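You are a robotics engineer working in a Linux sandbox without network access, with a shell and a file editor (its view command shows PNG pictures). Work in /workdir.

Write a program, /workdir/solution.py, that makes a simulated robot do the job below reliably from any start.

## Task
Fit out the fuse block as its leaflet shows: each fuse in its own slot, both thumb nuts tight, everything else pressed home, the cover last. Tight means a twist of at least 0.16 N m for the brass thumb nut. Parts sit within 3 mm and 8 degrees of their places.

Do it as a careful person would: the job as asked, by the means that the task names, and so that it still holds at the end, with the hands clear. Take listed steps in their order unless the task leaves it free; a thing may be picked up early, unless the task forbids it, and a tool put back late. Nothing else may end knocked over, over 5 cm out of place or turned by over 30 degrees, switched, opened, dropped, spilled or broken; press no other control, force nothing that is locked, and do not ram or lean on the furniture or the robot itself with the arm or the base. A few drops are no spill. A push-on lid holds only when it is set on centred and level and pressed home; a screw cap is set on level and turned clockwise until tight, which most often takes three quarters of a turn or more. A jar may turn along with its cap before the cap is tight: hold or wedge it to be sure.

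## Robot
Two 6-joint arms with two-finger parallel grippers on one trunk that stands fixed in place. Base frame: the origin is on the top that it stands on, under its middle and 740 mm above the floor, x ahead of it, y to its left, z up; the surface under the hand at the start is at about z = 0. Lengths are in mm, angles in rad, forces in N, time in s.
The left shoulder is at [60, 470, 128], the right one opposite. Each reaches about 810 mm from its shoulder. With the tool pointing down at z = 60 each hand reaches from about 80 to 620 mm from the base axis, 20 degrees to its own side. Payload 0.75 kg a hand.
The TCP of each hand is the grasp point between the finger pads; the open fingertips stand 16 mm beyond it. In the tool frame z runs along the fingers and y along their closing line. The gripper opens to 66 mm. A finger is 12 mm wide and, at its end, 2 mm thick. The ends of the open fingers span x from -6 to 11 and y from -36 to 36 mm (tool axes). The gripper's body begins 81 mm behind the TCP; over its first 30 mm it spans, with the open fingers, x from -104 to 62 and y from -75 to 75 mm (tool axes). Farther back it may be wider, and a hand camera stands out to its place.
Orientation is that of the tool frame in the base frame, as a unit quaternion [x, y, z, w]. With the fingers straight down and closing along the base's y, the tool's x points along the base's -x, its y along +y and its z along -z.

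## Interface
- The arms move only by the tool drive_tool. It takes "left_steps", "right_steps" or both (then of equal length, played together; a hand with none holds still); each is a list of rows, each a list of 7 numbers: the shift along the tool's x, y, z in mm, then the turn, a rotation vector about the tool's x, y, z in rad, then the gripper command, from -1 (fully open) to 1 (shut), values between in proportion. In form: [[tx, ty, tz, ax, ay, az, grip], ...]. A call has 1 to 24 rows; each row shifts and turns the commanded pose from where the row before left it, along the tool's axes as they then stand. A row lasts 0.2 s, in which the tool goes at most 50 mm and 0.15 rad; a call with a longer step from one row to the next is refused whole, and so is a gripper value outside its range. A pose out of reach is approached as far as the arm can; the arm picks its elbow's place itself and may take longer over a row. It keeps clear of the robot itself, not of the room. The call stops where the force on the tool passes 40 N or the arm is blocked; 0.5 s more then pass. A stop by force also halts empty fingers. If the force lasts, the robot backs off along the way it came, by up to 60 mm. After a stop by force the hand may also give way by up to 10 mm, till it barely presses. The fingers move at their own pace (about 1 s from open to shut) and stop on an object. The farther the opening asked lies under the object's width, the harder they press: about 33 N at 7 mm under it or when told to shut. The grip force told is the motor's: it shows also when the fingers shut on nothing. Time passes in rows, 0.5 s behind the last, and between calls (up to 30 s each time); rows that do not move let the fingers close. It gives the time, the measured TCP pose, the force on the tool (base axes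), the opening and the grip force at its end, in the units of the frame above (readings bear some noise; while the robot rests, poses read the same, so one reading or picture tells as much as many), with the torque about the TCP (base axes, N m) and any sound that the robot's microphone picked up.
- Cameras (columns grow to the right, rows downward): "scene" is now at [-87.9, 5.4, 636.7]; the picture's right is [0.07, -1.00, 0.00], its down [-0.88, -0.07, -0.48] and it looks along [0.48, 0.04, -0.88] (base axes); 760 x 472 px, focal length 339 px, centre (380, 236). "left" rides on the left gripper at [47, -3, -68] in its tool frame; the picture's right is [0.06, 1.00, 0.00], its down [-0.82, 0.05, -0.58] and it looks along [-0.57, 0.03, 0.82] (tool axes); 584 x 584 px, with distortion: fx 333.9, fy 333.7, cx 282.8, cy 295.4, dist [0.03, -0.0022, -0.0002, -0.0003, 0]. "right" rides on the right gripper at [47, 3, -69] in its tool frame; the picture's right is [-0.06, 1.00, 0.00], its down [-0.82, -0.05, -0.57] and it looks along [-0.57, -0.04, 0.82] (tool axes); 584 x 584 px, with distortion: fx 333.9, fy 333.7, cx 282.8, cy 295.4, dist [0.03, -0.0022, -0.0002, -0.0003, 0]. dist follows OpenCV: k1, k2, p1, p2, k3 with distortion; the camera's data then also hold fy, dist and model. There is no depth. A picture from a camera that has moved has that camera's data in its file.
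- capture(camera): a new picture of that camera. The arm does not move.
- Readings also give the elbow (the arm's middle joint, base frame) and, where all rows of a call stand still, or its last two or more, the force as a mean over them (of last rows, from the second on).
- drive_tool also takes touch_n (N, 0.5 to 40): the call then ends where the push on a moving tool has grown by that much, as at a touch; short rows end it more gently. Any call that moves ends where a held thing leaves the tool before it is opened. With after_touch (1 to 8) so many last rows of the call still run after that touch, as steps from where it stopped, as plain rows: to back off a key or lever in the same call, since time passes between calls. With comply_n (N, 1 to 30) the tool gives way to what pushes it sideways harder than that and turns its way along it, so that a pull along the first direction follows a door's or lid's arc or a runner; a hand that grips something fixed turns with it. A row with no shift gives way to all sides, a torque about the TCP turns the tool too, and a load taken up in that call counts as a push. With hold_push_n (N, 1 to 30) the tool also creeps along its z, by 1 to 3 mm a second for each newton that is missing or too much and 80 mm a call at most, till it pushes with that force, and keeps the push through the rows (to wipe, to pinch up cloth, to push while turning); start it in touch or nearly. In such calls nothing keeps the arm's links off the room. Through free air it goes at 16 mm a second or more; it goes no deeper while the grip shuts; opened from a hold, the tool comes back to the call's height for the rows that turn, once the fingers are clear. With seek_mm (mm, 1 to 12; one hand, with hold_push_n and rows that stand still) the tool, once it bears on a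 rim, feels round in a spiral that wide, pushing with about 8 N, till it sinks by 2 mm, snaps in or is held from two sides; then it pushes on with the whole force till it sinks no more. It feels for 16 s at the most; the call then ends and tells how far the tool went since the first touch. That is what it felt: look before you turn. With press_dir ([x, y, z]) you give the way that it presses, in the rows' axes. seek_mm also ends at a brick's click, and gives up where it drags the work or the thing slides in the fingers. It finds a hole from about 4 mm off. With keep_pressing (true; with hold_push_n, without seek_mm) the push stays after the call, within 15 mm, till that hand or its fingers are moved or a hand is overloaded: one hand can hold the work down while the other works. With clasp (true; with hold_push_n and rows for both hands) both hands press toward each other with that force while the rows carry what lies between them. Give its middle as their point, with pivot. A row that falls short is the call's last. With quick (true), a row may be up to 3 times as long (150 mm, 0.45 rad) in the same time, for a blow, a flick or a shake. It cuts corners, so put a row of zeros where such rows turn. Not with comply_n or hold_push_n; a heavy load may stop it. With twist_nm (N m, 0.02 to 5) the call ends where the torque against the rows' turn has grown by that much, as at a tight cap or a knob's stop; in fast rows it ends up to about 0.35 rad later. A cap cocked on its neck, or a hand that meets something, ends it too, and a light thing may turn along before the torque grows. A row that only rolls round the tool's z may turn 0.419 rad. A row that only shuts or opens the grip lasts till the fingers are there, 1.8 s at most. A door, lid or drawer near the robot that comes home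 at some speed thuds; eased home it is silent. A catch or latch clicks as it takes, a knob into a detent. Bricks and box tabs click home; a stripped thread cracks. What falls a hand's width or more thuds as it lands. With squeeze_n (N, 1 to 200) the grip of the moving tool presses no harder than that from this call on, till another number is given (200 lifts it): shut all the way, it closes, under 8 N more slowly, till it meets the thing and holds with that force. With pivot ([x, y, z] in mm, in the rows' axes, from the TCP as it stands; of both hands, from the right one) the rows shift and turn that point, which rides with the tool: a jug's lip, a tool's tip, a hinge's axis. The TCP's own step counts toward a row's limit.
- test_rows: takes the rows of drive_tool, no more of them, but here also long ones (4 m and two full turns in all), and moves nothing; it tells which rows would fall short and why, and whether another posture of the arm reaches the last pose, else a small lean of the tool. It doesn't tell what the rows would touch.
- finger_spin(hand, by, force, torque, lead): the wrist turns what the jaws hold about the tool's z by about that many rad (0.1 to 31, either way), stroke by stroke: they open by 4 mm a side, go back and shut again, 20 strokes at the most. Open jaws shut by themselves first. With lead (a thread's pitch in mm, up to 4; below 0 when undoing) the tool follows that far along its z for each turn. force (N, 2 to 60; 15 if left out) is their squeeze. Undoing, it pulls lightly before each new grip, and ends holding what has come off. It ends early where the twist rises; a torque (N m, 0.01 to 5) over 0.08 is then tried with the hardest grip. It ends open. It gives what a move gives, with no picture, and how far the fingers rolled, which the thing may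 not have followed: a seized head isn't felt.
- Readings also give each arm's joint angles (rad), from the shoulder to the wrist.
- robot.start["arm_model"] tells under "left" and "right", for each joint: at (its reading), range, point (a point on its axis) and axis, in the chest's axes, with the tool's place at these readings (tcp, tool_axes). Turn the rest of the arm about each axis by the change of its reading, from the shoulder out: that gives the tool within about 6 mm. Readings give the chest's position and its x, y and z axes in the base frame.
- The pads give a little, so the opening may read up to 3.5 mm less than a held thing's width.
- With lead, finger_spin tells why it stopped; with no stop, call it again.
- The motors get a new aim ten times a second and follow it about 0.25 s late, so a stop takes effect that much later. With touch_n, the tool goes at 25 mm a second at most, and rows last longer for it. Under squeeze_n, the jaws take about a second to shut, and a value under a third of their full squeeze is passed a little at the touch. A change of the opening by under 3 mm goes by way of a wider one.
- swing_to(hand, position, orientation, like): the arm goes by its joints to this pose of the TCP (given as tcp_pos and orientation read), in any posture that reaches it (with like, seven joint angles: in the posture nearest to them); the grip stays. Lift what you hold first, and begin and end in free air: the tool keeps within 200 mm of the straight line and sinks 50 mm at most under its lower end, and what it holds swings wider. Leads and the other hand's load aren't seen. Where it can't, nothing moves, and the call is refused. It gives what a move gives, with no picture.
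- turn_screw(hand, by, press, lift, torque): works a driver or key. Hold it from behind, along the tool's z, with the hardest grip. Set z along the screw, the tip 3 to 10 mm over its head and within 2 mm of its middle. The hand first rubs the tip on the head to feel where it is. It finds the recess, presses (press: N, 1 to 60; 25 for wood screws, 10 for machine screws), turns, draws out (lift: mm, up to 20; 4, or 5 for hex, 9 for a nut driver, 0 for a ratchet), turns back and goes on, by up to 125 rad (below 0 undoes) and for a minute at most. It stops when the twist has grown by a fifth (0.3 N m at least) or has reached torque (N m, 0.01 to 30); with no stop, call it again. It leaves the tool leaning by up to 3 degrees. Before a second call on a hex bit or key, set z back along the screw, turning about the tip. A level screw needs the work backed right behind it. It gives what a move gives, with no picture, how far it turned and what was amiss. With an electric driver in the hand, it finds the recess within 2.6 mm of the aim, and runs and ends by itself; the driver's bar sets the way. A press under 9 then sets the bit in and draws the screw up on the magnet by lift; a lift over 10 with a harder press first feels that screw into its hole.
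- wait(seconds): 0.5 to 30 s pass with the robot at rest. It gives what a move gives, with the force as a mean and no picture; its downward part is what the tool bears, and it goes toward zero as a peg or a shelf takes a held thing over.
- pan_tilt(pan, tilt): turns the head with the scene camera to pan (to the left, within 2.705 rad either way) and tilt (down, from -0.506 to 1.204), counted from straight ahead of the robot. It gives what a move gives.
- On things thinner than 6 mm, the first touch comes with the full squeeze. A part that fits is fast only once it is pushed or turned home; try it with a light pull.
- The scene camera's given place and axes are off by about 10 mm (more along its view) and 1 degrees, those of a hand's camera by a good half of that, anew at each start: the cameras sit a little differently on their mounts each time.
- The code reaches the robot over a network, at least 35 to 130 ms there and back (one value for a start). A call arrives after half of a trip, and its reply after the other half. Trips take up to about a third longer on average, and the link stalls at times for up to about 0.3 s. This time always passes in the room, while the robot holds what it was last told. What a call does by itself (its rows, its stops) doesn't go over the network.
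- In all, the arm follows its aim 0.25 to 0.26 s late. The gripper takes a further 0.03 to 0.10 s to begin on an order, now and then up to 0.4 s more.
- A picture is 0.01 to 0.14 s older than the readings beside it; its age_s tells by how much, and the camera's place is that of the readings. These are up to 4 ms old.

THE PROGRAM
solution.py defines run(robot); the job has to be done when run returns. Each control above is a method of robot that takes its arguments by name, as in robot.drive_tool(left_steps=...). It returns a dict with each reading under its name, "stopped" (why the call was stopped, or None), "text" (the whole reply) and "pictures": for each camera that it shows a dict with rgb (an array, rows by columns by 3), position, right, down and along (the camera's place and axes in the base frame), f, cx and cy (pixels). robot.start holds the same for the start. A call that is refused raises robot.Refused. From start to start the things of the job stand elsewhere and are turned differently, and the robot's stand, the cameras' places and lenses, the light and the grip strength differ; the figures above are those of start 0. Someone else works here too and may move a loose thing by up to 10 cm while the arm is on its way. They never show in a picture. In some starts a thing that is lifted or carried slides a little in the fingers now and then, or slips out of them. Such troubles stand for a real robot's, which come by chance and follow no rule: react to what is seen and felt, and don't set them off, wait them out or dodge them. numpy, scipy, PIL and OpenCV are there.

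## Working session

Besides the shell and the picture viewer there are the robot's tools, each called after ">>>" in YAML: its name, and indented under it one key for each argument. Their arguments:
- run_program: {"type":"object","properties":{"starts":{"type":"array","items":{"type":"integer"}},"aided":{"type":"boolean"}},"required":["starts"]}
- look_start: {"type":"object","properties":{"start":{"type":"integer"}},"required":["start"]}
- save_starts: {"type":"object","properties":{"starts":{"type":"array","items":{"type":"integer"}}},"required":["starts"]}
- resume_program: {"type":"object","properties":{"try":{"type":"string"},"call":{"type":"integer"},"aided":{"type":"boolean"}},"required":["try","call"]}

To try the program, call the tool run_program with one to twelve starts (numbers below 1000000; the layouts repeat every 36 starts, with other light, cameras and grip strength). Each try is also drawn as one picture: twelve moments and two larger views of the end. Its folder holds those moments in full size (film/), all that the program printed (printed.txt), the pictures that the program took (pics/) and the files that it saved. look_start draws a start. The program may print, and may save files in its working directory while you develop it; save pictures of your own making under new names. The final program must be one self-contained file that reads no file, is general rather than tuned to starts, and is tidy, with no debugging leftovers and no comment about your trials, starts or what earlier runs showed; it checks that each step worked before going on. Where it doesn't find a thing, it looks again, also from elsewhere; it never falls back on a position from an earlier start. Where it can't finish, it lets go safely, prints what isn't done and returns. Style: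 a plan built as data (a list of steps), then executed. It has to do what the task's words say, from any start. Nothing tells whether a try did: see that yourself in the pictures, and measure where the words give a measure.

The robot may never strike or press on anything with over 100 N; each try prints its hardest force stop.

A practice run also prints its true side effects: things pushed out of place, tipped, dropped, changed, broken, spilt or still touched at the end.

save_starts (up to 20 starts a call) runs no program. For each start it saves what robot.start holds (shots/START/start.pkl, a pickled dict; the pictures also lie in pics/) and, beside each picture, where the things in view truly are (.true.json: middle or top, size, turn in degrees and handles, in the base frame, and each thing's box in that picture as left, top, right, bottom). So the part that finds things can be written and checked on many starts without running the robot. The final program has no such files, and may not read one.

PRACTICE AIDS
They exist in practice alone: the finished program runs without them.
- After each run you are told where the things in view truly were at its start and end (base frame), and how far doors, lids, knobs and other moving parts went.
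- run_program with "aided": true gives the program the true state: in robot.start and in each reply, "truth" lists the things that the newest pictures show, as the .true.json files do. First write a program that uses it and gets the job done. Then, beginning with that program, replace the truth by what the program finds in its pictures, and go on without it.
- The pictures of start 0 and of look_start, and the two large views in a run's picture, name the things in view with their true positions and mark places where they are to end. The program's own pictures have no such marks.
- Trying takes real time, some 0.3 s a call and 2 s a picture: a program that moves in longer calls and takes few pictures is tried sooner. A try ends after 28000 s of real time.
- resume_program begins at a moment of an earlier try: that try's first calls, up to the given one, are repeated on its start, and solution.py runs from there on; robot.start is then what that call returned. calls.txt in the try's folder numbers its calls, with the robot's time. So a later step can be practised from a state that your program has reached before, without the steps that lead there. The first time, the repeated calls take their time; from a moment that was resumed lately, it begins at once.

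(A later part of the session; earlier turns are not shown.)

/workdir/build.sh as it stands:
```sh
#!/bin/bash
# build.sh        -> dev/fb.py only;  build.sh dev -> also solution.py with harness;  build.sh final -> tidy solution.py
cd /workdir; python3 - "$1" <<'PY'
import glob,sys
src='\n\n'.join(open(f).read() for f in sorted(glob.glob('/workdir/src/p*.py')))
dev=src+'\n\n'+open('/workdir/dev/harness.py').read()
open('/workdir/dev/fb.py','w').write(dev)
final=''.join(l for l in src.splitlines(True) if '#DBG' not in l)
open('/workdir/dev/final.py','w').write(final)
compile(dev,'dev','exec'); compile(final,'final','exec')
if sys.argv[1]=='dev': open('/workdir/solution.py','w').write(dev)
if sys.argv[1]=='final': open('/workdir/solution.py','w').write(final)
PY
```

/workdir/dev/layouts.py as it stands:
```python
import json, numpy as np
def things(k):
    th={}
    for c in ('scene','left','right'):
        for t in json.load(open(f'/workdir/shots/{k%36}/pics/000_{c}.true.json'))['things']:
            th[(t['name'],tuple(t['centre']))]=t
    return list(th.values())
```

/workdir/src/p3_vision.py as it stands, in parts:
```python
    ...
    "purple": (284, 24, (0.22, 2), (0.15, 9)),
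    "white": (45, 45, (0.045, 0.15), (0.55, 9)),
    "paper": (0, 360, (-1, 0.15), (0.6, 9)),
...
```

```bash
cd /workdir; cat src/p8_bench.py src/p9_grasp.py
```

```text
# ---------------------------------------------------------------- what is known of the table, and how to learn more

# Poses of the left hand, mirrored for the right: x, y, z, then yaw, pitch and roll in degrees.
PARKED = (330, 420, 280, 0, 0, 0)
OVER_BLOCK = ((30, 0, 190, 0, 10, 0), (10, 10, 150, -80, 0, 0), (0, -10, 140, 80, 10, 0), (0, 30, 130, 0, 15, -20),
              (0, 30, 130, -90, -30, 0))
OVER_TABLE = ((200, 60, 280, 0, 30, 0), (400, 140, 280, 45, 30, 0), (380, 380, 280, 20, 25, 0),
              (410, 380, 280, -90, 30, 0), (130, 440, 250, -90, 25, 0))
TABLE = np.array([[-40, -580], [650, 580]])


def mirrored(arm, x, y, z, yaw, pitch, roll):
    side = np.sign(arm.chain.shoulder[1])
    return shift(x, side * y, z) @ turn(z=side * yaw * DEG) @ turn(y=pitch * DEG) @ turn(x=side * roll * DEG) @ DOWN


@dataclass(eq=False)
class Hint:
    """A patch of colour that may be a part."""
    kind: Kind
    score: float
    point: np.ndarray


class Bench:
    """The arms, the things on the table, and the looks that find them."""

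    def __init__(self, robot, kinds):
        self.arms = [Arm(robot, side) for side in ("left", "right")]
        self.calibration = Calibration(self.arms)
        self.fixed = robot_things()
        self.loose = list(kinds)   # the parts that are yet to be fitted
        self.cover = None          # its pose while it stands on the table
        self.hints = []
        self.strays = set()        # the kinds that may have come to lie on the block

    @property
    def block(self):
        return self.calibration.block

    @property
    def screens(self):
        return [box(108, 190, 8 - BLOCK_TOP, 0, at=self.block)]

    def nearest_first(self, point):
        return sorted(self.arms, key=lambda arm: apart(arm.chain.shoulder, point))

    def room(self, hints=True):
        things = self.fixed + (COVER.things(self.cover) if self.cover is not None else [])
        for hint in self.hints:
            if hints and hint.score > 0.5 and hint.kind is not COVER and hint.point[2] < BLOCK_TOP:
                things.append(column(0.75 * hint.kind.patch[0], hint.point[2] + hint.kind.patch[2] + 2, shift(*hint.point[:2])))
        return Room(things)

    def forget(self, kind, pose):
        """Takes a part that is about to be picked up out of the obstacles."""
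        self.hints = [hint for hint in self.hints if apart(hint.point, apply(pose, kind.middle)) > 0.5 * kind.radius + 14]
        if kind is COVER:
            self.cover = None

    def travel(self, arm, q, load=np.zeros((0, 3)), rest=1, alone=True):
        """Takes the arm, with the points of its load, to the posture; the other arm makes way first."""
        for other in self.arms:
            if alone and other is not arm:
                self.park(other)
        if q is None:
            raise Setback(f"the {arm.side} arm does not reach there")
        arm.follow(self.room().route(arm, q, np.vstack([hand_points(arm.opening), load])), rest)

    def park(self, arm):
        if arm.miss(mirrored(arm, *PARKED)) > 30:
            self.travel(arm, arm.solve(mirrored(arm, *PARKED)), rest=0, alone=False)

    def look_from(self, arm, q):
        arm.grip = -1.0
        self.travel(arm, q, rest=2)
        return arm.look()

    def calibrate(self):
        """Finds the block, and from it and the fingers where each hand and its camera truly are."""
        for arm in self.arms:
            arm.swing(arm.solve(mirrored(arm, *PARKED)))
        for arm in self.arms:
            views, sighted = [], 0
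            for guess in ((250, 0), (250, 120), (250, -120), (330, 0), (180, 0)):
                for spot in OVER_BLOCK:
                    middle = guess if self.block is None else self.block[:2, 3]
                    views.append(self.look_from(arm, arm.nearest(shift(*middle) @ mirrored(arm, *spot))))
                    sighted += self.calibration.add_block(views[-1], search=True)
                    if self.block is None:
                        break
                if sighted >= 4:
                    break
            fingers = self.calibration.add_fingers(views)
            note("calibrated", arm.side, sighted, len(views), fingers)  #DBG
            if sighted < 3:
                raise Setback(f"the {arm.side} camera does not find the block")
            self.calibration.update()
        self.fixed += block_things(self.block)
        note("block", self.block[:3, 3], heading(self.block) / DEG)  #DBG

    def survey(self):
        """Looks over the whole table."""
        views = []
        for arm in self.arms[::-1]:
            own = [self.look_from(arm, arm.nearest(mirrored(arm, *spot))) for spot in OVER_TABLE]
            arm.table_colour = np.median([view.table_colour() for view in own], 0).astype(np.float32)
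            views += own
        return views

    def take_stock(self):
        """Finds the leaflet, the fuse rest and the cover, and notes where the other parts seem to lie."""
        views = self.survey()
        chart = Chart(views, Relief(self.fixed), *TABLE)
        beyond = (chart.points[..., 0] > self.block[0, 3] + 90) & (chart.points[..., 0] < 600)
        for _, foot in chart.peaks("paper", (12, LEAFLET_WIDTH, 6), beyond, np.arange(-6, 7, 1.5) * DEG, 1):
            self.fixed += leaflet_things(foot @ shift(-10))
            note("leaflet", foot[:3, 3])  #DBG
        for _, rest in chart.peaks("wood", REST_SIZE, 1, count=1):
            self.fixed.append(cuboid(*REST_SIZE, shift(*rest[:2, 3])))
            note("rest", rest[:3, 3])  #DBG
        self.take_hints(views)
        fits = [recognise(COVER, views, hint.point, Relief(self.fixed), self.screens)
                for hint in self.hints if hint.kind is COVER]
        note("covers", [(pose[:2, 3].round(), round(match, 2)) for pose, match in fits])  #DBG
        if fits:
            self.cover = max(fits, key=lambda found: found[1])[0]
            self.hints = [hint for hint in self.hints if apart(hint.point, self.cover[:3, 3]) > 50]
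            self.hints.append(Hint(COVER, 1, self.cover[:3, 3]))

    def take_hints(self, views, stretch=TABLE, close=False):
        """Adds the patches that the views show in that stretch to the hints, in place of those that they repeat."""
        ground = Relief(self.fixed)
        chart = Chart(views, ground, *np.clip(stretch, *TABLE))
        heights, local = chart.points[..., 2], np.abs(apply(shift(-LABEL_X) @ inv(self.block), chart.points))
        in_reach = np.min([apart(chart.points, arm.chain.shoulder) for arm in self.arms], 0) < 690
        on_table = in_reach & (heights < 18) & (Relief(robot_things(), 12)(chart.points) == 0)
        on_block = (heights == BLOCK_TOP) & (local[..., 0] > 8)
        for kind in dict.fromkeys(self.loose):
            allowed = on_table | (on_block & (kind in self.strays))
            found = chart.peaks(kind.paint, kind.patch, allowed, np.arange(12 if kind is COVER else 1) * PI / 12)
            if close and kind in FUSES:
                standing = chart.peaks(kind.paint, STANDING_FUSE, on_table & (heights > 0), np.arange(6) * PI / 6, 2)
                found += [(0.75 * score, pose) for score, pose in standing]
            for score, pose in found:
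                point = pose[:3, 3]
                if "grey" in kind.paint and score > 0.25:   # shadows have this colour too, but not the shape
                    score = 0.3 * score + recognise(kind, best_views(views, point), point, ground, self.screens)[1]
                same = [hint for hint in self.hints if hint.kind is kind and apart(hint.point, point) < 20]
                if score > max([0.1] + [0.7 * hint.score for hint in same]):
                    self.hints = [hint for hint in self.hints if hint not in same] + [Hint(kind, score, point)]

    def look_at(self, point, heights=(85, 130)):
        """Two views of the point from different sides, which also renew the hints round it."""
        arm = self.nearest_first(point)[0]
        room, hand = self.room(), hand_points(FULL_OPENING)
        outward = (point - arm.chain.shoulder) * [1, 1, 0]
        bearing = np.arctan2(outward[1], outward[0])
        options = []
        for spin, lean, back, height in product((0, -50, 50, -100, 100), (0, 20, -15, -30), (0, 45, 90, -40), heights):
            pose = pointing(point - back * outward / norm(outward) + [0, 0, height], bearing + spin * DEG, lean * DEG, bearing)
            q, camera = arm.solve(pose), pose @ arm.mount
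            ray, local = point - camera[:3, 3], apply(inv(camera), point)
            across, down = local[:2] / local[2]
            if q is None or abs(across) > 0.25 + max(0, -down - 0.25) or abs(down) > 0.6:
                continue
            cost = norm(ray) + 150 * (1 + ray[2] / norm(ray)) + 0.1 * abs(spin) + 0.3 * abs(lean) + 3 / arm.leeway(q)
            if room.margin(pose, hand) >= 10 and pose[0, 3] > -30:
                options.append((cost + 200 * room.ground.hides(point, camera[:3, 3]), spin, q))
        views = []
        while options and len(views) < 2:
            _, spin, q = min(options, key=lambda option: option[0])
            options = [option for option in options if abs(option[1] - spin) > 60]
            with suppress(Setback):
                views.append(self.look_from(arm, q))
        if views:
            self.hints = [hint for hint in self.hints if apart(hint.point, point) > 45]
            self.take_hints(views, point[:2] + [[-140], [140]], close=True)
        return views

    def look_at_seat(self, kind, seat):
        """The pose of a part that stands in or over the seat, or None."""
        views = self.look_at(apply(seat, kind.middle))
        starts = [shift(z=height) @ seat for height in np.linspace(-6, kind.entry, 12)]
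        pose, match = fit(kind.shape, views, starts, [1, 1, 2, 0.05, 0.05, 0.03], screens=self.screens)
        note("at seat", (inv(seat) @ pose)[:3, 3], match)  #DBG
        return pose if match > kind.sure and apart(pose[:3, 3], seat[:3, 3]) < 3 else None

    def find(self, kind):
        """The pose of a loose part of the kind: looks at the hints, and looks for more where they fail."""
        visited = []

        def rounds():
            """For each round, the least score of a hint that is looked at, and how many are at most."""
            yield 0.4, 3
            for point in visited[:1]:
                self.look_at(point, heights=(190, 230))
            yield 0.4, 2
            for x, y in product((-65, 65), (-110, 0, 110)):
                self.look_at(apply(self.block, [x, y, 10 - BLOCK_TOP]))
            yield 0.2, 6
            self.take_hints(self.survey())
            visited.clear()
            yield 0.1, 10

        for least, count in rounds():
            for _ in range(count):
                hints = [hint for hint in self.hints if hint.kind is kind and hint.score > least
                         and all(apart(hint.point, point) > 20 for point in visited)]
                if not hints:
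                    break
                point = max(hints, key=lambda hint: hint.score).point
                visited.append(point)
                note("look at", kind.name, point, max(hint.score for hint in hints))  #DBG
                views = self.look_at(point + [0, 0, kind.patch[2] / 2])
                near = [hint for hint in self.hints if hint.kind is kind and apart(hint.point, point) < 40]
                if views and near:
                    point = max(near, key=lambda hint: hint.score).point
                    visited.append(point)
                    pose = identify(kind, views, point, Relief(self.fixed), self.screens)
                    if pose is not None:
                        return pose
        raise Lost(f"no {kind.name} is to be seen")

    def block_in(self, view):
        """The block's pose as this view puts it, which makes up for what the calibration leaves in its posture."""
        sighting = sight_block(view, self.block, 0.3)
        if sighting is None:
            note("block not sighted")  #DBG
            return self.block
        step = gap(self.block, view.pose @ inv(sighting[0]))
        note("block here", step[:3], step[3:] / DEG)  #DBG
        return nudge(self.block, step * [1, 1, 0, 0, 0, 1]) if norm(step[:3]) < 4 else self.block

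    def free_spots(self):
        """Points on the table with room round them: some that both arms reach, some close to either."""
        grid = np.mgrid[60:520:5, -520:520:5].transpose(1, 2, 0)
        free = 5 * cv2.distanceTransform(np.uint8(self.room().widened[1](grid) == 0), cv2.DIST_L2, 5)
        spans = np.array([apart(grid, arm.chain.shoulder[:2]) for arm in self.arms])
        spots = []
        for excess, enough in [(spans.max(0) - 560, 60)] * 3 + [(np.abs(span - 380) - 80, 130) for span in spans]:
            score = np.minimum(free, enough) - 0.5 * np.maximum(excess, 0) - 0.02 * apart(grid, self.block[:2, 3])
            for spot, _ in spots:
                score[apart(grid, spot[:2]) < 70] = -np.inf
            cell = np.unravel_index(np.argmax(score), score.shape)
            spots.append((np.r_[grid[cell], 0], free[cell]))
        return spots
# ---------------------------------------------------------------- choosing how to hold a part

STAGE = (22, 47, 0)   # where a fuse is laid on the block, to be taken again at a slant
REGRASP = 3.0         # the cost of putting a part down and taking it again
MARGIN_COSTS = {1: 5.0, 4: 1.2, 10: 0.3, 22: 0.0}
EXACT = ((np.eye(4), 0),)   # by how much a hand may be turned against the part, and at what cost
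LOOSE = EXACT + ((shift(z=-3), 3),) + tuple(slack for side in (-1, 1) for slack in (
    (shift(x=side * 3), 1.5), (turn(x=side * 15 * DEG), 3), (turn(z=side * 20 * DEG), 3)))
TOPPLED = EXACT + tuple((turn(y=side * angle * DEG), cost) for side in (-1, 1) for angle, cost in ((35, 2.5), (60, 6)))


@dataclass(eq=False)
class Hold:
    """A way in which an arm holds a part."""
    arm: Arm
    kind: Kind
    width: float
    held: np.ndarray    # the part's pose in the tool frame
    pinch: np.ndarray   # the point of the part that lies between the pads
    turns: int
    cost: float

    @property
    def sound(self):
        """Whether the fingers stand as far apart as the part is wide."""
        return abs(self.arm.opening + 1.2 - self.width) < 3

    @property
    def load(self):
        return apply(self.held, np.vstack([solid.points for solid in self.kind.shape] + [self.kind.corners]))


@dataclass
class Reach:
    """A pose of the hand at a part."""
    cost: float
    part: np.ndarray   # the part's pose, turned about its axis as the hold needs it
    tool: np.ndarray
    opening: float
    grounded: bool     # whether the fingertips come down to what the part lies on


def holds(arms, kind):
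    """All holds, but for turns of the part that leave it the same."""
    (height, beyond), (along_x, along_y, along_z) = kind.pinch, kind.widths
    grips = [(along_x, height, turn(z=PI / 2), 0), (along_y, height, np.eye(4), 0)]
    grips += [(along_z, np.ptp(kind.corners[:, 2]) / 2, turn(x=side * PI / 2), 1.5) for side in (-1, 1)]
    return [Hold(arm, kind, width, inv(shift(z=z) @ jaws @ turn(y=tip * DEG) @ DOWN @ shift(*[0, 0, beyond] - TIP)),
                 np.array([0, 0, z]), kind.turns, cost)
            for arm in arms for width, z, jaws, cost in grips if width for tip in range(-165, 181, 15)]


def way_in(arm, tool):
    """The direction from which the open fingers come to the pose, between their own planes."""
    up = arm.upward(tool)
    return up - (up @ tool[:3, 1]) * tool[:3, 1]


def best_reach(hold, pose, room, slacks=EXACT, seating=False, shunned=()):
    """The cheapest pose in which the hand has that hold on a part at the pose, or None."""
    arm, kind, best = hold.arm, hold.kind, None
    pinch = shift(*apply(hold.held, hold.pinch))
    for spin, (slack, cost) in product(range(hold.turns), slacks):
        part = pose @ turn(z=2 * PI * spin / hold.turns)
        tool = part @ inv(hold.held) @ pinch @ slack @ inv(pinch)
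        lean = np.arccos(np.clip(-tool[2, 2], -1, 1)) / DEG
        if lean > (kind.lean + 12 if seating else 50):
            continue
        cost += hold.cost + (lean / 20) ** 2 + 6 * (lean > 38 and tool[2, 3] < BLOCK_TOP)
        if not seating:   # better if the fingers close level, and if the camera sees the part from above
            cost += 6 * abs(tool[2, 1]) + 0.5 * ((tool @ arm.mount)[2, 2] > -0.4)
        cost += 5 * sum(norm(gap(tool, other) * LEVER) < 30 for other in shunned)
        if (best and cost >= best.cost) or arm.solve(tool) is None:
            continue
        if slacks is TOPPLED:
            tool = shift(z=np.min(apply(part, kind.corners)[:, 2]) - np.min(apply(tool, hold.load)[:, 2])) @ tool
        for play, extra in ((8, 0),) if seating else ((14, 0), (7, 1)):
            opening = min(hold.width + play, FULL_OPENING)
            hand = hand_points(opening)
            tips = apply(tool, hand[hand[:, 2] > TIP[2] - 10])
            rise = np.max(room.widened[0](tips) + 0.5 - tips[:, 2])
            raised = shift(z=max(rise, 0)) @ tool
            above = shift(*20 * way_in(arm, raised)) @ raised
            postures = [arm.solve(raised), arm.solve(above)]
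            if (rise > (1.5 if seating else 4.5) or any(q is None for q in postures) or abs(postures[0] - postures[1]).max() > 1
                    or arm.from_foot(raised, opening) < FOOT or arm.from_foot(above, opening) < FOOT_BULGE - 3):
                continue
            total = cost + extra + MARGIN_COSTS.get(room.margin(raised, hand), np.inf) + 0.1 / min(map(arm.leeway, postures))
            total += 1.5 * max(0, rise - 1.5) * (lean < 38)
            if total < (best.cost if best else np.inf):
                best = Reach(total, part, raised, opening, rise > 0)
    return best


def put_slacks(kind):
    return TOPPLED if kind in FUSES else EXACT


def stages(bench, kind):
    """The poses in which a part may be put down on its way."""
    lies = [lie for lie in kind.lies if lie is kind.lies[0] or lie is ON_SIDE]
    poses = [kind.laid(spot, turn(z=quarter * PI / 2) @ lie) for spot, free in bench.free_spots() if free > kind.radius + 8
             for lie in lies for quarter in range(1 if lie is UPRIGHT and kind.turns > 2 else 4)]
    if kind in FUSES:
        poses += [bench.block @ kind.laid(np.array(STAGE), turn(z=yaw) @ ON_SIDE) for yaw in (0, PI)]
    return poses


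def plan_pick(bench, room, kind, pose, seat, shunned):
    """The cheapest way from the pose to the seat: the first hold, its reach, and where to put the part down (or None)."""
    def reaches(place, **options):
        return {hold: reach for hold in choices if (reach := best_reach(hold, place, room, **options))}

    def cheapest(picks):
        return min(((reach.cost + onward[hold][0], hold) for hold, reach in picks.items() if hold in onward),
                   key=lambda choice: choice[0], default=(np.inf, None))

    choices = holds(bench.arms, kind)
    picks = reaches(pose, slacks=LOOSE, shunned=shunned)
    onward = {hold: (reach.cost, None) for hold, reach in reaches(seat, seating=True).items()}
    if picks and cheapest(picks)[0] > min(reach.cost for reach in picks.values()) + min(onward.values(), default=[0])[0] + REGRASP:
        stops = [(stage, reaches(stage, slacks=put_slacks(kind)), reaches(stage, shunned=shunned))
                 for stage in stages(bench, kind)]
        for stage, puts, retakes in 3 * stops:
            rest = REGRASP + cheapest(retakes)[0]
            for hold, put in puts.items():
                if put.cost + rest < onward.get(hold, [np.inf])[0]:
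                    onward[hold] = put.cost + rest, stage
    cost, hold = cheapest(picks)
    note("plan", kind.name, len(picks), cost)  #DBG
    return hold and (hold, picks[hold], onward[hold][1])
```

```bash
cd /workdir; cat src/pa_job.py; cat dev/harness.py
```

```text
# ---------------------------------------------------------------- the work

ATTEMPTS = 7
NUT_THREAD = 5.5   # how far a nut runs on the thread
TIGHT = 0.21       # the twist to which it is taken, in N m
SHOWING = (300, 100, 270, -110, -60, 0)   # the left hand shows the flasher's blades to the right one, or mirrored


class Fitter:
    """Picks up, carries and fits the parts."""

    def __init__(self, bench):
        self.bench = bench
        self.hold = None     # of the part in hand
        self.shunned = []    # poses of a hand in which a pick has failed

    def carry(self, tool, rest=1):
        self.bench.travel(self.hold.arm, self.hold.arm.nearest(tool), self.hold.load, rest)
        self.check_hold()

    def check_hold(self):
        if not self.hold.sound:
            raise Setback(f"the fingers stand {self.hold.arm.opening} mm apart on the {self.hold.kind.name}")

    def pick(self, hold, reach):
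        arm, kind, tool = hold.arm, hold.kind, reach.tool
        up = way_in(arm, tool)
        clear = apply(reach.part, kind.corners)[:, 2].max() - apply(tool, TIP)[2] + 6
        arm.set_opening(reach.opening)
        self.bench.travel(arm, arm.nearest(shift(*up * (clear + 14)) @ tool), rest=2)
        view = arm.look()
        ray = (reach.part - view.pose)[:3, 3]
        spread = [2.5 * (ray[2] / norm(ray)) ** 2, 2.5, 0, 0, 0, 0.04 * (kind.turns != ROUND)]
        seen, match = fit(kind.shape, [view], reach.part, spread, turn(z=np.arctan2(ray[1], ray[0])),
                          self.bench.screens, effort=200)
        note("hover", arm.side, gap(reach.part, seen)[:3], gap(reach.part, seen)[5] / DEG, match)  #DBG
        if match < 0.7 * kind.sure or norm(gap(reach.part, seen)[:3]) > 8:
            raise Setback(f"the {kind.name} is not where it was seen")
        seen = seen if match > kind.sure else reach.part
        tool = seen @ inv(reach.part) @ tool
        arm.settle(shift(*up * clear) @ tool)
        arm.move(shift(z=-1.2 * reach.grounded) @ tool, learn=False)
        note("down", gap(tool, arm.pose())[:3])  #DBG
        if (arm.pose() - tool)[2, 3] > 1.5:
            arm.move(shift(z=-1 - 1.2 * reach.grounded) @ tool, learn=False)
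        if arm.miss(tool) > 3.5 or (arm.pose() - tool)[2, 3] > 3:
            raise Setback(f"the fingers do not get down beside the {kind.name}")
        arm.set_opening(0, squeeze_n=200)
        arm.drive([], rest=1)
        offset = apply(inv(arm.pose()) @ seen, hold.pinch) - apply(hold.held, hold.pinch)
        self.hold = replace(hold, held=shift(*offset * [1, 0, 1]) @ hold.held)
        note("shut", offset, arm.opening, arm.reply[arm.side + "_finger_force"])  #DBG
        self.check_hold()
        arm.rise(35)
        self.check_hold()

    def look_in_hand(self):
        """Takes a picture, and corrects the hold along the fingers' width, where the grip does not centre the part."""
        hold, view = self.hold, self.hold.arm.look()
        seen, match = fit(hold.kind.shape, [view], view.hand @ hold.held, [2, 0, 0, 0, 0, 0], view.hand, effort=100)
        note("in hand", gap(hold.held, inv(view.hand) @ seen)[0], match)  #DBG
        note_truth(hold, view)  #DBG
        if match > 0.25:
            hold.held = inv(view.hand) @ seen
        return view

    def release(self, opening):
        arm = self.hold.arm
        arm.press(3)
        arm.set_opening(opening)
        self.hold = None
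        arm.rise(40)

    def put_down(self, stage):
        hold, arm = self.hold, self.hold.arm
        reach = best_reach(hold, stage, self.bench.room(), put_slacks(hold.kind))
        if reach is None:
            raise Setback(f"there is no room to put the {hold.kind.name} down")
        note("put", arm.side, stage[:3, 3], reach.cost)  #DBG
        self.carry(shift(z=22) @ reach.tool)
        arm.move(shift(z=5) @ reach.tool, 40)
        arm.move(shift(z=-1) @ reach.tool, 12, learn=False)
        self.bench.hints.append(Hint(hold.kind, 1, np.r_[apply(stage, hold.kind.middle)[:2], apply(stage, hold.kind.corners)[:, 2].min()]))
        self.release(reach.opening)

    def fetch(self, kind, pose, seat):
        """Gets the part into a hold in which it can be fitted, putting it down on the way where need be."""
        bench = self.bench
        for _ in range(4):
            bench.forget(kind, pose)
            plan = (plan_pick(bench, bench.room(), kind, pose, seat, self.shunned)
                    or plan_pick(bench, bench.room(hints=False), kind, pose, seat, self.shunned))
            try:
                if not plan:
                    raise Setback(f"no hand gets at the {kind.name}")
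                hold, reach, stage = plan
                note("pick", hold.arm.side, reach.tool[:3, 3], "z", reach.tool[:3, 2], "x", reach.tool[:3, 0], reach.opening, reach.cost, hold.arm.solve(reach.tool))  #DBG
                self.shunned.append(reach.tool)
                self.pick(hold, reach)
                self.shunned.pop()
            except Setback:
                bench.hints.append(Hint(kind, 1, apply(pose, kind.middle) * [1, 1, 0]))
                raise
            if stage is None:
                return
            self.put_down(stage)
            pose = identify(kind, [hold.arm.look()], bench.hints[-1].point, Relief(bench.fixed), bench.screens)
            if pose is None:
                bench.strays.add(kind)
                pose = bench.find(kind)
        raise Setback(f"the {kind.name} does not come into a hold that serves")

    def find_blades(self):
        """Shows the flasher's underside to the other hand's camera, to learn which way its blades run."""
        hold, bench = self.hold, self.bench
        watcher = bench.arms[hold.arm is bench.arms[0]]
        self.carry(mirrored(hold.arm, *SHOWING), rest=3)
        for elevation, bearing in ((20, -70), (10, -90), (25, -55)):
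            tips = apply(hold.arm.pose() @ hold.held, [0, 0, 5])
            aim = mirrored(watcher, 0, 0, 0, bearing, -elevation - 30, 0)
            ray = mirrored(watcher, 0, 0, 0, bearing, -elevation - 90, 0)[:3, 2]
            bench.travel(watcher, watcher.solve(shift(*tips - 120 * ray - (aim @ watcher.mount)[:3, 3]) @ aim), rest=3, alone=False)
            view = watcher.look()
            part = hold.arm.pose() @ hold.held
            starts = [part @ turn(z=i * PI / 18) for i in range(18)]
            seen, match = fit(FLASHER_BLADES, [view], starts, [3, 3, 1, 0, 0, 0.1], part, effort=1500)
            note("blades", (inv(part) @ seen)[:3, 3], heading(inv(part) @ seen) / DEG, match)  #DBG
            if match > 0.3:
                hold.held, hold.turns = hold.held @ turn(z=heading(inv(part) @ seen)), 2
                return
        raise Setback("the flasher's blades are not to be made out")

    def insert(self, seat):
        """One try at taking the part in hand home."""
        hold, arm, kind, bench = self.hold, self.hold.arm, self.hold.kind, self.bench
        reach = best_reach(hold, seat, bench.room(hints=False), seating=True)
        if reach is None:
            raise Setback(f"the {kind.name} cannot be fitted as it is held")
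        self.carry(shift(z=kind.entry + 15) @ reach.tool, rest=2)
        seat = bench.block_in(self.look_in_hand()) @ inv(bench.block) @ reach.part

        def over_seat(height):
            return shift(z=height) @ seat @ inv(hold.held)

        def offset():
            return (arm.pose() @ hold.held - seat)[:3, 3]

        def at(tag): note("  ", tag, (inv(seat) @ arm.pose() @ hold.held)[:3, 3], rotvec(inv(seat) @ arm.pose() @ hold.held) / DEG, arm.reply[arm.side + "_contact_force"], arm.opening, arm.sounds)  #DBG
        note("insert", arm.side, reach.tool[:3, 2], reach.cost, arm.q)  #DBG
        arm.sounds = ""
        arm.settle(over_seat(kind.entry + 4))
        at("over")  #DBG
        for height in np.linspace(kind.entry - kind.bite, 0, 2 + int(kind.entry / 8)):
            arm.move(over_seat(height), 12, learn=False)
            at(round(height))  #DBG
            if offset()[2] > max(height + 2, 4.5) or kind.bite < 3:
                arm.seek(max(kind.push / 2, 8), 4)
                at("seek")  #DBG
                if offset()[2] > height + 2:
                    break
            if offset()[2] < 2 or arm.snapped:
                break
        sunk = offset()[2] < kind.entry - 2
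        for force in (kind.push, kind.push + 8):
            if sunk and norm(offset()[:2]) < 5 and not (arm.snapped if kind.push else offset()[2] < 2):
                arm.press(force)
                at("press")  #DBG
        self.check_hold()
        if arm.snapped if kind.push else offset()[2] < 2.5 and norm(offset()[:2]) < 6:
            self.release(reach.opening)
            if kind.push and not arm.snapped:
                raise Setback(f"the {kind.name} has popped out again")
            return True
        if not sunk and offset()[2] < kind.entry + 8:   # it stands on the rim, which tells how far it sticks out
            hold.held = inv(arm.pose()) @ shift(z=kind.entry - offset()[2]) @ arm.pose() @ hold.held
        arm.move(shift(z=kind.entry + 15 - offset()[2]) @ arm.pose(), learn=False)
        if sunk and kind in FUSES:
            raise Setback(f"the {kind.name} has given way in the fingers")
        return False

    def recover(self, kind):
        """Lays down what is in hand, or notes where it was lost, and lifts the hands."""
        bench, hold = self.bench, self.hold
        bench.strays.add(kind)
        if hold and hold.sound:
            room = bench.room()
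            options = [(reach.cost, i, stage) for i, stage in enumerate(stages(bench, kind))
                       if (reach := best_reach(hold, stage, room, put_slacks(kind)))]
            for _, _, stage in sorted(options)[:3]:
                with suppress(Setback):
                    self.put_down(stage)
                    break
        if self.hold:
            bench.hints.append(Hint(kind, 1, apply(hold.arm.pose(), TIP) * [1, 1, 0]))
            self.hold = None
        for arm in bench.arms:
            if arm.grip == 1:
                arm.set_opening(max(kind.widths) + 8)
            if arm.pose()[2, 3] < 130:
                with suppress(Setback):
                    arm.rise(40)

    def fit(self, kind, seat):
        """Takes a part of the kind from the table to its seat, and a nut on till it is tight."""
        bench, at_seat = self.bench, False
        for _ in range(ATTEMPTS):
            try:
                pose = bench.look_at_seat(kind, seat) if at_seat else None
                if pose is None or kind.push or (pose - seat)[2, 3] > 3:
                    self.fetch(kind, bench.find(kind) if pose is None else pose, seat)
                    if kind is FLASHER:
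                        self.find_blades()
                    if not any(self.insert(seat) for _ in range(3)):
                        raise Setback(f"the {kind.name} does not go home")
                if kind is NUT:
                    self.tighten(seat @ shift(z=-NUT_THREAD))
                break
            except Setback as setback:
                print(f"Setback: {setback}.")
                note("SETBACK", setback)  #DBG
                at_seat = (not (self.hold and self.hold.sound)
                           and any(apart(apply(arm.pose(), TIP), seat[:3, 3]) < 25 for arm in bench.arms))
                self.recover(kind)
                if isinstance(setback, Lost):
                    raise
        else:
            raise Setback(f"the {kind.name} is not in after {ATTEMPTS} attempts")
        bench.loose.remove(kind)
        bench.hints = [hint for hint in bench.hints if hint.kind in bench.loose]
        bench.fixed += kind.things(seat @ shift(z=-NUT_THREAD * (kind is NUT)))

    def tighten(self, seat):
        """Runs the nut down in strokes that keep the fingers off the strip's body, then pulls it tight."""
        bench = self.bench
        middle = heading(bench.block) + PI * ((inv(bench.block) @ seat)[0, 3] > 0)

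        def at(yaw, across=0.7):
            return pointing(seat[:3, 3] + [0, 0, 22], middle + yaw * DEG) @ shift(-across)

        def line_up(pose):
            for _ in range(3):
                x, y, z, _, _, roll = gap(np.eye(4), inv(pose) @ arm.pose())
                if abs(x) < 1.4 and abs(y) < 2 and -2.2 < z < 3.2 and abs(roll) < 4 * DEG:
                    break
                arm.settle(shift(z=18) @ pose)
                arm.move(pose, learn=False)

        def stroke(pose, squeeze, angle, step, twist):
            """Gives how far the hand turned till the twist stopped it, or None if it turned freely."""
            line_up(correction @ pose)
            arm.set_opening(0, squeeze_n=squeeze)
            if abs(arm.opening + 1 - NUT.widths[0]) > 3:
                raise Setback("the nut is not between the fingers")
            before = arm.q[5]
            stop = arm.roll(angle, step, twist_nm=twist)
            turned = (arm.q[5] - before) * arm.chain.sense
            note("stroke", squeeze, turned / DEG, (inv(correction @ pose) @ arm.pose())[:3, 3], arm.opening, arm.reply[arm.side + "_torque"][2], bool(stop), arm.sounds)  #DBG
            arm.set_opening(30)
            arm.roll(-turned, 0.41)
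            return turned if stop else None

        choices = [(arm, first) for first in range(45, -1, -5) for arm in bench.nearest_first(seat[:3, 3])
                   if all(arm.solve(at(yaw)) is not None for yaw in range(-45, first + 1, 5))]
        if not choices:
            raise Setback("no hand can turn the nut")
        arm, first = choices[0]
        arm.set_opening(30)
        bench.travel(arm, arm.nearest(shift(z=34) @ at(first)), rest=2)
        correction = bench.block_in(arm.look()) @ inv(bench.block)
        pulls = 0
        for _ in range(50):
            if pulls == 0 and stroke(at(first), 20, (first + 45) * DEG, 0.27, 0.1) is None:
                continue
            turned = stroke(at(min(first, 20), 2), 200, 0.6, 0.025, TIGHT)
            if pulls and turned is not None and turned < 12 * DEG:
                arm.rise(40)
                return
            pulls = 0 if turned is None else pulls + 1
        raise Setback("the nut does not come tight")


@dataclass
class Step:
    kind: Kind
    seat: np.ndarray   # in the block's frame

    def __str__(self):
        return f"{self.kind.name} at ({self.seat[0, 3]:.0f}, {self.seat[1, 3]:.0f})"


PLAN = [
    Step(STRIP, shift(0, STUD_Y, 2.3)),
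    *(Step(NUT, shift(x, STUD_Y, 4 + NUT_THREAD)) for x in STUD_XS),
    *(Step(BOOT, shift(x, STUD_Y, 18)) for x in STUD_XS),
    *(Step(kind, shift(FUSE_X, y, -7)) for kind, y in zip(FUSES[::-1], FUSE_YS[::-1])),
    *(Step(RELAY, shift(SOCKET_X, y, -10.5)) for y in RELAY_YS),
    Step(FLASHER, shift(SOCKET_X, FLASHER_Y, -10.5)),
    Step(COVER, shift(z=-26) @ turn(z=PI / 2)),
]


def run(robot):
    bench = Bench(robot, [step.kind for step in PLAN])
    fitter, remaining = Fitter(bench), list(PLAN)
    try:
        bench.calibrate()
        bench.take_stock()
        while remaining:
            checkpoint(fitter, remaining)  #DBG
            fitter.fit(remaining[0].kind, bench.block @ remaining[0].seat)
            remaining.pop(0)
        print("The block is fitted out.")
    except Setback as setback:
        print(f"Stopped: {setback}. Not fitted: {'; '.join(map(str, remaining))}.")
    for arm in bench.arms:
        with suppress(Setback):
            bench.park(arm)
# ---- development harness
import os, pickle, time, traceback, json, resource
np.set_printoptions(precision=2, suppress=True, linewidth=250)
_S = dict(n=0, clock=0.0, out=None, t0=time.time(), resume=None, limit=3200)
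_KINDS = {k.name: k for k in [STRIP, NUT, BOOT, RELAY, FLASHER, COVER, *FUSES]}

def note(*a):
    if _S['out']: print(f"{_S['n']:4d} {_S['clock']:6.1f}", *[round(float(x), 3) if isinstance(x, float) else x for x in a], file=_S['out'], flush=True)

def note_truth(hold, view):
    mid = apply(view.hand @ hold.held, (hold.kind.corners.min(0) + hold.kind.corners.max(0)) / 2)
    ts = [t for t in _S.get('truth') or [] if norm(np.array(t['centre']) - mid) < 25]
    for t in ts[:1]: note('   truth', t['name'], np.array(t['centre']) - mid, t['tilt'], t['yaw'])

def checkpoint(fitter, remaining):
    b = fitter.bench
    note('=====', remaining[0], 'cpu', round(time.process_time()), 'real', round(time.time() - _S['t0']), 'MB', resource.getrusage(0).ru_maxrss // 1024)
    st = dict(n=_S['n'], clock=_S['clock'], left=len(remaining), block=b.block, fixed=b.fixed, cover=b.cover, loose=[k.name for k in b.loose],
              strays=[k.name for k in b.strays], hints=[(h.kind.name, h.score, h.point) for h in b.hints],
              arms=[{k: v for k, v in a.__dict__.items() if k not in ('robot', 'chain', 'reply')} for a in b.arms])
    if _S.get('save', True):
        with open('states.pkl', 'ab') as f: pickle.dump(st, f)

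def _read(path):
    out = []
    with open(path, 'rb') as f:
        while True:
            try: out.append(pickle.load(f))
            except Exception: return out

def restore(b, st):
    b.calibration.block, b.fixed, b.cover = st['block'], list(st['fixed']), st['cover']
    b.loose = [_KINDS[n] for n in st['loose']]; b.strays = {_KINDS[n] for n in st['strays']}
    b.hints = [Hint(_KINDS[n], s, p) for n, s, p in st['hints']]
    for a, d in zip(b.arms, st['arms']): a.__dict__.update(d)

class Log:
    def __init__(self, robot, start):
        self.robot, self.start, self.Refused = robot, start, robot.Refused
        self.f = open('log.pkl', 'wb'); self.dump('start', {}, start)
    def dump(self, name, kw, r):
        q = dict(r)
        q['pictures'] = {c: {k: (v if k != 'rgb' else None) for k, v in p.items()} for c, p in r.get('pictures', {}).items()}
        for c, p in r.get('pictures', {}).items():
            if p['rgb'] is not None:
                os.makedirs('raw', exist_ok=True); cv2.imwrite(f"raw/{_S['n']:04d}_{c}.png", p['rgb'][..., ::-1])
        pickle.dump((_S['n'], name, kw, q), self.f); self.f.flush()
    def __getattr__(self, name):
        def call(**kw):
            _S['n'] += 1
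            if _S['clock'] > _S['limit']: raise TimeoutError('sim clock limit')
            try: r = getattr(self.robot, name)(**kw)
            except self.Refused as e:
                note('REFUSED', name, str(e)[:150]); self.dump(name, kw, dict(refused=str(e))); raise
            _S['clock'] = r.get('clock', _S['clock']); self.dump(name, kw, r); _S['truth'] = r.get('truth')
            if r.get('stopped') and 'torque' not in r['stopped'] and 'sank' not in r['stopped']: note('STOP', r['stopped'][:130])
            if r.get('heard') and r['heard'] != 'snap': note('HEARD', r['heard'])
            return r
        return call

def start_from(st):
    global PLAN
    calibrate, take_stock = Bench.calibrate, Bench.take_stock
    Bench.calibrate = lambda self: restore(self, st); Bench.take_stock = lambda self: None
    PLAN = PLAN[len(PLAN) - st['left']:]
    _S['n'], _S['clock'] = st['n'], st['clock']

_run = run
def run(robot):
    _S['out'] = open('out.txt', 'w'); start = robot.start
    if start['clock'] > 5:
        d = open('/workdir/resume.txt').read().strip()
        st = min(_read(d + '/states.pkl'), key=lambda s: abs(s['clock'] - start['clock']))
        start = {**_read(d + '/log.pkl')[0][3], **{k: v for k, v in start.items() if k != 'pictures'}}
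        start_from(st)
    only = (lambda d: d.get(os.getcwd().split('start')[-1], d.get('*')))(json.load(open('/workdir/only.json'))) if os.path.exists('/workdir/only.json') else None
    if only:
        global PLAN, identify
        _S['limit'] = 500 + 200 * sum(any(s.kind.name.startswith(o) for o in only) for s in PLAN); real_identify = identify
        def identify(kind, views, point, ground, screens):
            if kind in FUSES and any(('boot' in t['name'] or 'nut' in t['name']) and apart(np.array(t['centre']), point) < 14 for t in _S.get('truth') or []): return None
            return real_identify(kind, views, point, ground, screens)
        everything = [s.kind for s in PLAN]; init = Bench.__init__
        Bench.__init__ = lambda self, robot, kinds: init(self, robot, everything)
        PLAN = [s for s in PLAN if any(s.kind.name.startswith(o) for o in only)]
    try: _run(Log(robot, start))
    except TimeoutError: note('TIMEOUT'); print('TIMEOUT')
    except Exception:
        note('CRASH', traceback.format_exc()); raise
    note('END', 'cpu', round(time.process_time()), 'real', round(time.time() - _S['t0']))
```

```bash
cd /workdir; sed -i 's/"white": (45, 45, (0.045, 0.15), (0.55, 9))/"white": (45, 45, (0.045, 0.15), (0.36, 9))/' src/p3_vision.py; ./build.sh; cat dev/e3.py; cat dev/g2.py; cat dev/g5.py
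```

```text
from d1 import *
from layouts import things
import json, fb
class R: pass
def bench_for(k):
    r=R(); r.start=pickle.load(open(f'/workdir/shots/{k}/start.pkl','rb'))
    b=Bench(r,[s.kind for s in PLAN]); parts=[]
    B,F=pickle.load(open('/workdir/dev/places.pkl','rb'))[k]
    b.calibration.block=B; b.fixed+=block_things(B)+leaflet_things(F)
    for t in things(k):
        c=np.array(t['centre'],float); n=t['name']
        if n=='fuse block' or 'block' in n: b.calibration.block=shift(c[0],c[1],40); b.fixed+=block_things(b.block)
        elif n=='xleaflet': b.fixed+=leaflet_things(shift(c[0],c[1])@turn(z=wrap(t['yaw']*DEG,PI/2))@shift(-96))
        elif n=='fuse rest': b.fixed.append(cuboid(*REST_SIZE,shift(c[0],c[1])))
        elif n in KIND:
            kd=KIND[n]; yaw=t['yaw']*DEG+(0 if kd is COVER else PI/2)
            p=kd.laid(np.r_[c[:2],0],turn(z=yaw)@kd.lies[0]); odd=kd in FUSES and (abs(c[2]-3)>0.6 or t['tilt']!=90)
            parts.append((kd,p,odd)); b.hints.append(Hint(kd,0.8,np.r_[c[:2],0]))
            if kd is COVER: b.cover=p
    return b,parts
def desc(hold,reach):
    return f"{hold.arm.side[0]}{np.arccos(min(1,-reach.tool[2,2]))/DEG:.0f}/{reach.cost:.1f}"
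if __name__=='__main__':
  for k in map(int,sys.argv[1:]):
    b,parts=bench_for(k); o=[]; t0=time.time()
    if b.block is None: print(k,'no block',[t['name'] for t in things(k)]); continue
    for st in PLAN:
        seat=b.block@st.seat; c=[p for p in parts if p[0] is st.kind]
        if c:
            kd,p,odd=c[0]; parts[:]=[x for x in parts if x is not c[0]]; s=kd.name[:3]+('?' if odd else '')+':'
            for _ in range(4):
                b.forget(kd,p)
                pl=plan_pick(b,b.room(),kd,p,seat,[])
                if not pl: s+='FAIL' if not odd else 'x'; break
                h,r,stage=pl; s+=desc(h,r)
                if stage is None: s+='>'+desc(h,best_reach(h,seat,b.room(),seating=True))[1:]; break
                s+='B' if stage[2,3]>30 else 'T'; p=stage
            o.append(s)
        b.fixed+=st.kind.things(seat@shift(z=-NUT_THREAD*(st.kind is NUT)))
    print(k,b.block[:2,3],*o,round(time.time()-t0),flush=True)
from d1 import *
import fb
orig=View.paint
def opened(self,name):
    new=name not in self.paints
    p=orig(self,name)
    if new and name=='white' and OPEN: self.paints[name]=p=cv2.morphologyEx(p,cv2.MORPH_OPEN,np.ones((3,3),np.uint8))
    return p
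View.paint=opened
for s,V,B,arms,idx,T in dataset():
    vs=[V[c] for c,k,t in idx if k=='survey']
    tr={}
    for t in T: tr.setdefault(t['name'],[]).append(np.array(t['centre']))
    B=shift(z=-2)@B
    th=robot_things()+block_things(B)
    ch=Chart(vs,Relief(th),(-60,-640),(700,640)); X=ch.points
    lf=ch.peaks('paper',(12,LEAFLET_WIDTH,6),(X[...,0]>B[0,3]+90)&(X[...,0]<600),np.arange(-6,7,1.5)*DEG,2)
    rs=ch.peaks('wood',REST_SIZE,1,count=1)[0]
    th+=leaflet_things(lf[0][1]@shift(-10))+[cuboid(*REST_SIZE,rs[1])]
    g=Relief(th); ch=Chart(vs,g,(-40,-585),(660,585))
    ok=(ch.points[...,2]<18)&(np.minimum(*[norm(ch.points[...,:2]-[60,y]) for y in (-470,470)])<690)&(Relief(robot_things(),12)(ch.points)==0)
    for n in ['white fuse']+[k.name for k in FUSES[:5] if k.name in tr and tr[k.name][0][2]>4]:
        k=KIND[n]
        for OPEN in (0,1)[:1+(n=='white fuse')]:
            for v in vs: v.paints.pop('white',None)
            o=[]
            for patch,yaws in (((13,13,5),(0,)),((19,6,18),np.arange(6)*PI/6)):
                for sc,p in ch.peaks(k.paint,patch,ok,yaws,count=6):
                    d=min([norm(p[:2,3]-t[:2]) for t in tr.get(n,[])],default=999)
                    o.append(f"{sc:.2f}"+('*' if d<18 else ' '))
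                o.append('|')
            print(s,n[:6],OPEN,tr.get(n),*o,flush=True)
from d1 import *
from e3 import R
for s,V,B,arms,idx,T in dataset():
    B=shift(z=-2)@B
    b=Bench.__new__(Bench); b.arms=list(arms.values()); b.calibration=R(); b.calibration.block=B; b.fixed=robot_things()+block_things(B); b.strays=set(); b.loose=list(FUSES)
    groups={}
    for c,k,t in idx:
        if k=='close' and t['name'].endswith(' fuse'): groups.setdefault(t['name'],(t,[]))[1].append(V[c])
    for n,(t,vs) in groups.items():
        c=np.array(t['centre']); pb=np.abs(apply(inv(B),c))
        if pb[0]>100 or pb[1]>160: continue
        b.hints=[]; b.take_hints(vs,c[:2]+[[-140],[140]],close=True)
        print(s,n,c,len(vs),'|',*[f"{h.kind.name[:3]}{h.score:.2f}"+('*' if h.kind.name==n and apart(h.point,c)<15 else '') for h in sorted(b.hints,key=lambda h:-h.score) if h.kind.name in(n,'white fuse')][:9],flush=True)
```

```bash
cd /workdir/dev; (timeout 560 python3 e3.py 5 7 8 13 15 16 18 26 30 33 0 25 34 > /tmp/e3a.txt 2>&1 &); timeout 500 python3 g2.py 2>&1 | grep "white  0" | cut -c1-200; sleep 200; cat /tmp/e3a.txt
```

```text
0 white  0 [array([105., -23.,   3.])] 0.69* 0.36  0.29  0.29  0.28  0.27  | 0.69* 0.41  0.36  0.34  0.33  0.32  |
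13 white  0 [array([233., -73.,  18.])] 0.43  0.38  0.36  0.36  0.34  0.33  | 0.69  0.69  0.54  0.48* 0.47  0.47  |
14 white  0 [array([437., 441.,   3.])] 0.83* 0.50  0.36  0.31  0.29  0.29  | 0.68* 0.54  0.46  0.45  0.43  0.41  |
17 white  0 [array([364.,  32.,   3.])] 0.75* 0.53  0.44  0.37  0.36  0.35  | 0.70  0.62  0.53  0.48* 0.48  0.45  |
18 white  0 [array([448., 300.,   3.])] 0.77* 0.41  0.37  0.36  0.34  0.34  | 0.79  0.61* 0.54  0.49  0.49  0.47  |
21 white  0 [array([126., 236.,   3.])] 0.69* 0.34  0.32  0.32  0.31  0.29  | 0.43  0.39* 0.38  0.36  0.34  0.33  |
24 white  0 [array([ 386., -119.,    3.])] 0.80* 0.56  0.48  0.40  0.35  0.35  | 0.70  0.54  0.46  0.45  0.41  0.40  |
30 white  0 [array([234., -23.,  18.])] 0.66  0.49  0.42  0.38* 0.37  0.30  | 0.73  0.71  0.71  0.58  0.54* 0.52  |
34 white  0 [array([279., 167.,   3.])] 0.82* 0.49  0.44  0.41  0.39  0.39  | 0.48  0.44  0.40  0.39  0.38  0.37  |
7 white  0 [array([456., 202.,   3.])] 0.85* 0.58  0.48  0.38  0.37  0.37  | 0.66  0.61  0.58* 0.50  0.46  0.44  |
5 [295. -44.] mai:r0/0.1>0/0.4 thu:r0/0.2>0/0.4 stu:r0/0.4>0/1.3 stu:r30/3.4>30/3.6 whi:l0/0.1Bl45/5.3>45/5.7 blu:l0/0.1Bl45/5.3>45/5.7 gre?:x ora:l0/0.5Bl45/5.3>45/5.7 yel:l15/2.6Bl45/5.6>45/5.7 red:l0/0.2Bl45/5.6>45/5.6 rel:l15/0.8>15/0.7 rel:l0/0.2>0/0.5 fla:l0/0.3Tr0/0.2>0/0.4 cov:r0/0.2>0/0.1 53
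7 [245. -96.] mai:r0/0.4>0/0.4 thu:r0/0.4>0/0.4 thu:r0/0.8>0/0.5 stu:r0/0.5>0/1.3 stu:r0/0.2>0/1.4 whi:l0/0.6Bl45/5.4>45/5.7 blu:l0/2.0Bl45/5.4>45/5.7 gre:l0/0.7Bl45/5.4>45/5.8 ora?:x yel?:r0/0.6Bl45/5.7>45/5.8 red:l30/6.7Bl45/5.7>45/5.8 rel:l0/0.1>0/0.2 rel:r0/0.2>0/0.4 fla:r0/0.1>0/0.4 cov:r0/0.1>0/0.1 45
8 [194. -95.] mai:r15/1.1>15/1.0 thu:r30/4.4>30/2.7 thu:r15/2.3>15/1.0 stu:r0/0.1>0/1.4 stu:r15/1.1>15/1.9 whi:r0/2.4Bl45/5.5>45/5.8 blu:r0/0.2Bl45/5.5>45/5.9 gre:l0/0.5Bl45/5.5>45/6.0 ora:l0/0.2Bl45/5.5>45/6.1 red:l30/5.5Bl45/5.8>45/6.1 rel:l0/0.4>0/0.2 fla:l0/0.2Tr0/0.2>0/0.4 cov:r0/0.2>0/0.1 48
13 [294.23 -44.47] mai:r15/5.2>15/1.0 thu:r15/0.9>15/1.0 thu:r0/0.1>0/0.4 stu:r0/0.3>0/1.3 whi?:x blu:l0/0.5Bl45/5.3>45/5.7 gre:l0/0.4Bl45/5.3>45/5.7 ora:l45/11.6>45/5.7 yel:l0/1.6Bl45/5.6>45/5.7 red:l0/0.2Bl45/5.6>45/5.6 rel:l0/0.3>0/0.2 rel:l0/1.4>0/0.5 fla:l0/0.1Tr0/0.2>0/0.4 cov:r0/0.1>0/0.1 53
```

```bash
sleep 330; cat /tmp/e3a.txt | tail -n +5
```

```text
15 [294. -44.] mai:r0/0.5>0/0.4 thu:r0/0.3>0/0.4 thu:r0/0.5>0/0.4 stu:r0/0.2>0/1.3 stu:r0/1.0>0/1.3 whi:l0/0.5Bl45/5.3>45/5.7 blu:l0/0.4Bl45/5.3>45/5.7 gre:l0/1.5Bl45/5.3>45/5.7 ora:r0/0.4Bl45/5.3>45/5.7 yel:l0/0.2Bl45/5.6>45/5.7 red:l30/7.7Bl45/5.6>45/5.6 rel:l0/0.2>0/0.2 rel:l0/0.1>0/0.5 fla:r0/0.2>0/0.4 cov:r0/0.1>0/0.1 58
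16 [244. -95.] mai:r0/0.5>0/0.4 thu:r15/1.0>15/1.0 thu:r30/2.9>30/2.7 stu:r15/2.2>15/1.9 stu:r15/2.4>15/1.9 whi?:r0/6.8Bl45/5.4>45/5.7 blu:l0/0.1Bl45/5.4>45/5.7 gre:l0/0.2Bl45/5.4>45/5.8 ora:l0/1.9Bl45/5.4>45/5.8 yel:r0/1.4Bl45/5.7>45/5.8 red:l0/0.5Bl45/5.7>45/5.8 rel:l0/0.1>0/0.2 rel:r0/0.3>0/0.4 fla:r0/0.4>0/0.4 cov:r0/0.1>0/0.1 58
18 [294.65  54.57] mai:r0/0.6>0/0.5 thu:l15/0.8>15/1.0 thu:r0/0.1>0/0.4 stu:r0/0.2>0/1.4 stu:r0/0.2>0/1.3 whi:l0/0.4Bl45/5.3>45/5.7 blu:l0/0.3Bl45/5.3>45/5.6 gre:l0/0.2Bl45/5.3>45/5.6 ora:l45/11.7>45/5.6 yel:l0/1.0Bl45/5.6>45/5.6 red:l0/0.4Bl45/5.6>45/5.7 rel:l0/0.6>0/0.1 rel:l0/0.1>0/0.4 fla:l0/0.1>0/0.5 cov:r15/0.7>15/0.7 62
26 [295. -46.] mai:r0/0.2>0/0.4 thu:r0/0.2>0/0.4 thu:r0/0.2>0/0.4 stu:r0/0.1>0/1.3 whi:l45/12.3>45/5.7 blu:r0/1.4Bl45/5.3>45/5.7 gre:l0/0.2Bl45/5.3>45/5.7 ora:l0/0.9Bl45/5.3>45/5.7 yel:l0/1.9Bl45/5.6>45/5.7 red:l0/0.2Bl45/5.6>45/5.6 rel:r15/1.0>15/0.8 rel:l15/1.1>15/1.1 fla:l15/1.9Tr0/0.1>0/0.4 cov:r0/0.1>0/0.1 56
30 [294. -46.] mai:r15/1.6>15/1.0 thu:r0/0.4>0/0.4 thu:r0/0.2>0/0.4 stu:r0/0.4>0/1.3 stu:r0/1.3>0/1.3 whi?:x blu:l0/1.6Bl45/5.3>45/5.7 gre:l0/0.5Bl45/5.3>45/5.7 ora:l0/1.3Bl45/5.3>45/5.7 red:l30/9.0Bl45/5.6>45/5.6 rel:l15/1.1>15/0.7 rel:l0/0.4>0/0.5 fla:l0/0.2Tr0/0.2>0/0.4 cov:r0/0.1>0/0.1 49
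33 [295.1  -43.98] mai:r15/1.3>15/1.0 thu:r0/0.2>0/0.4 thu:r15/1.2>15/1.0 stu:r0/0.4>0/1.3 stu:r0/0.3>0/1.3 whi:l30/5.7Bl45/5.3>45/5.7 blu:l0/0.4Bl45/5.3>45/5.7 gre:l0/2.4Bl45/5.3>45/5.7 ora:l0/0.4Bl45/5.3>45/5.7 yel:l0/0.1Bl45/5.6>45/5.7 red:l0/0.4Bl45/5.6>45/5.6 rel:l0/0.2>0/0.2 rel:l0/0.1>0/0.5 fla:r0/0.3>0/0.4 cov:r0/0.1>0/0.1 66
```

```bash
cd /workdir; mv only.json only.json.off; ./build.sh dev; pkill -f e3.py
```

```text
(no output)
```

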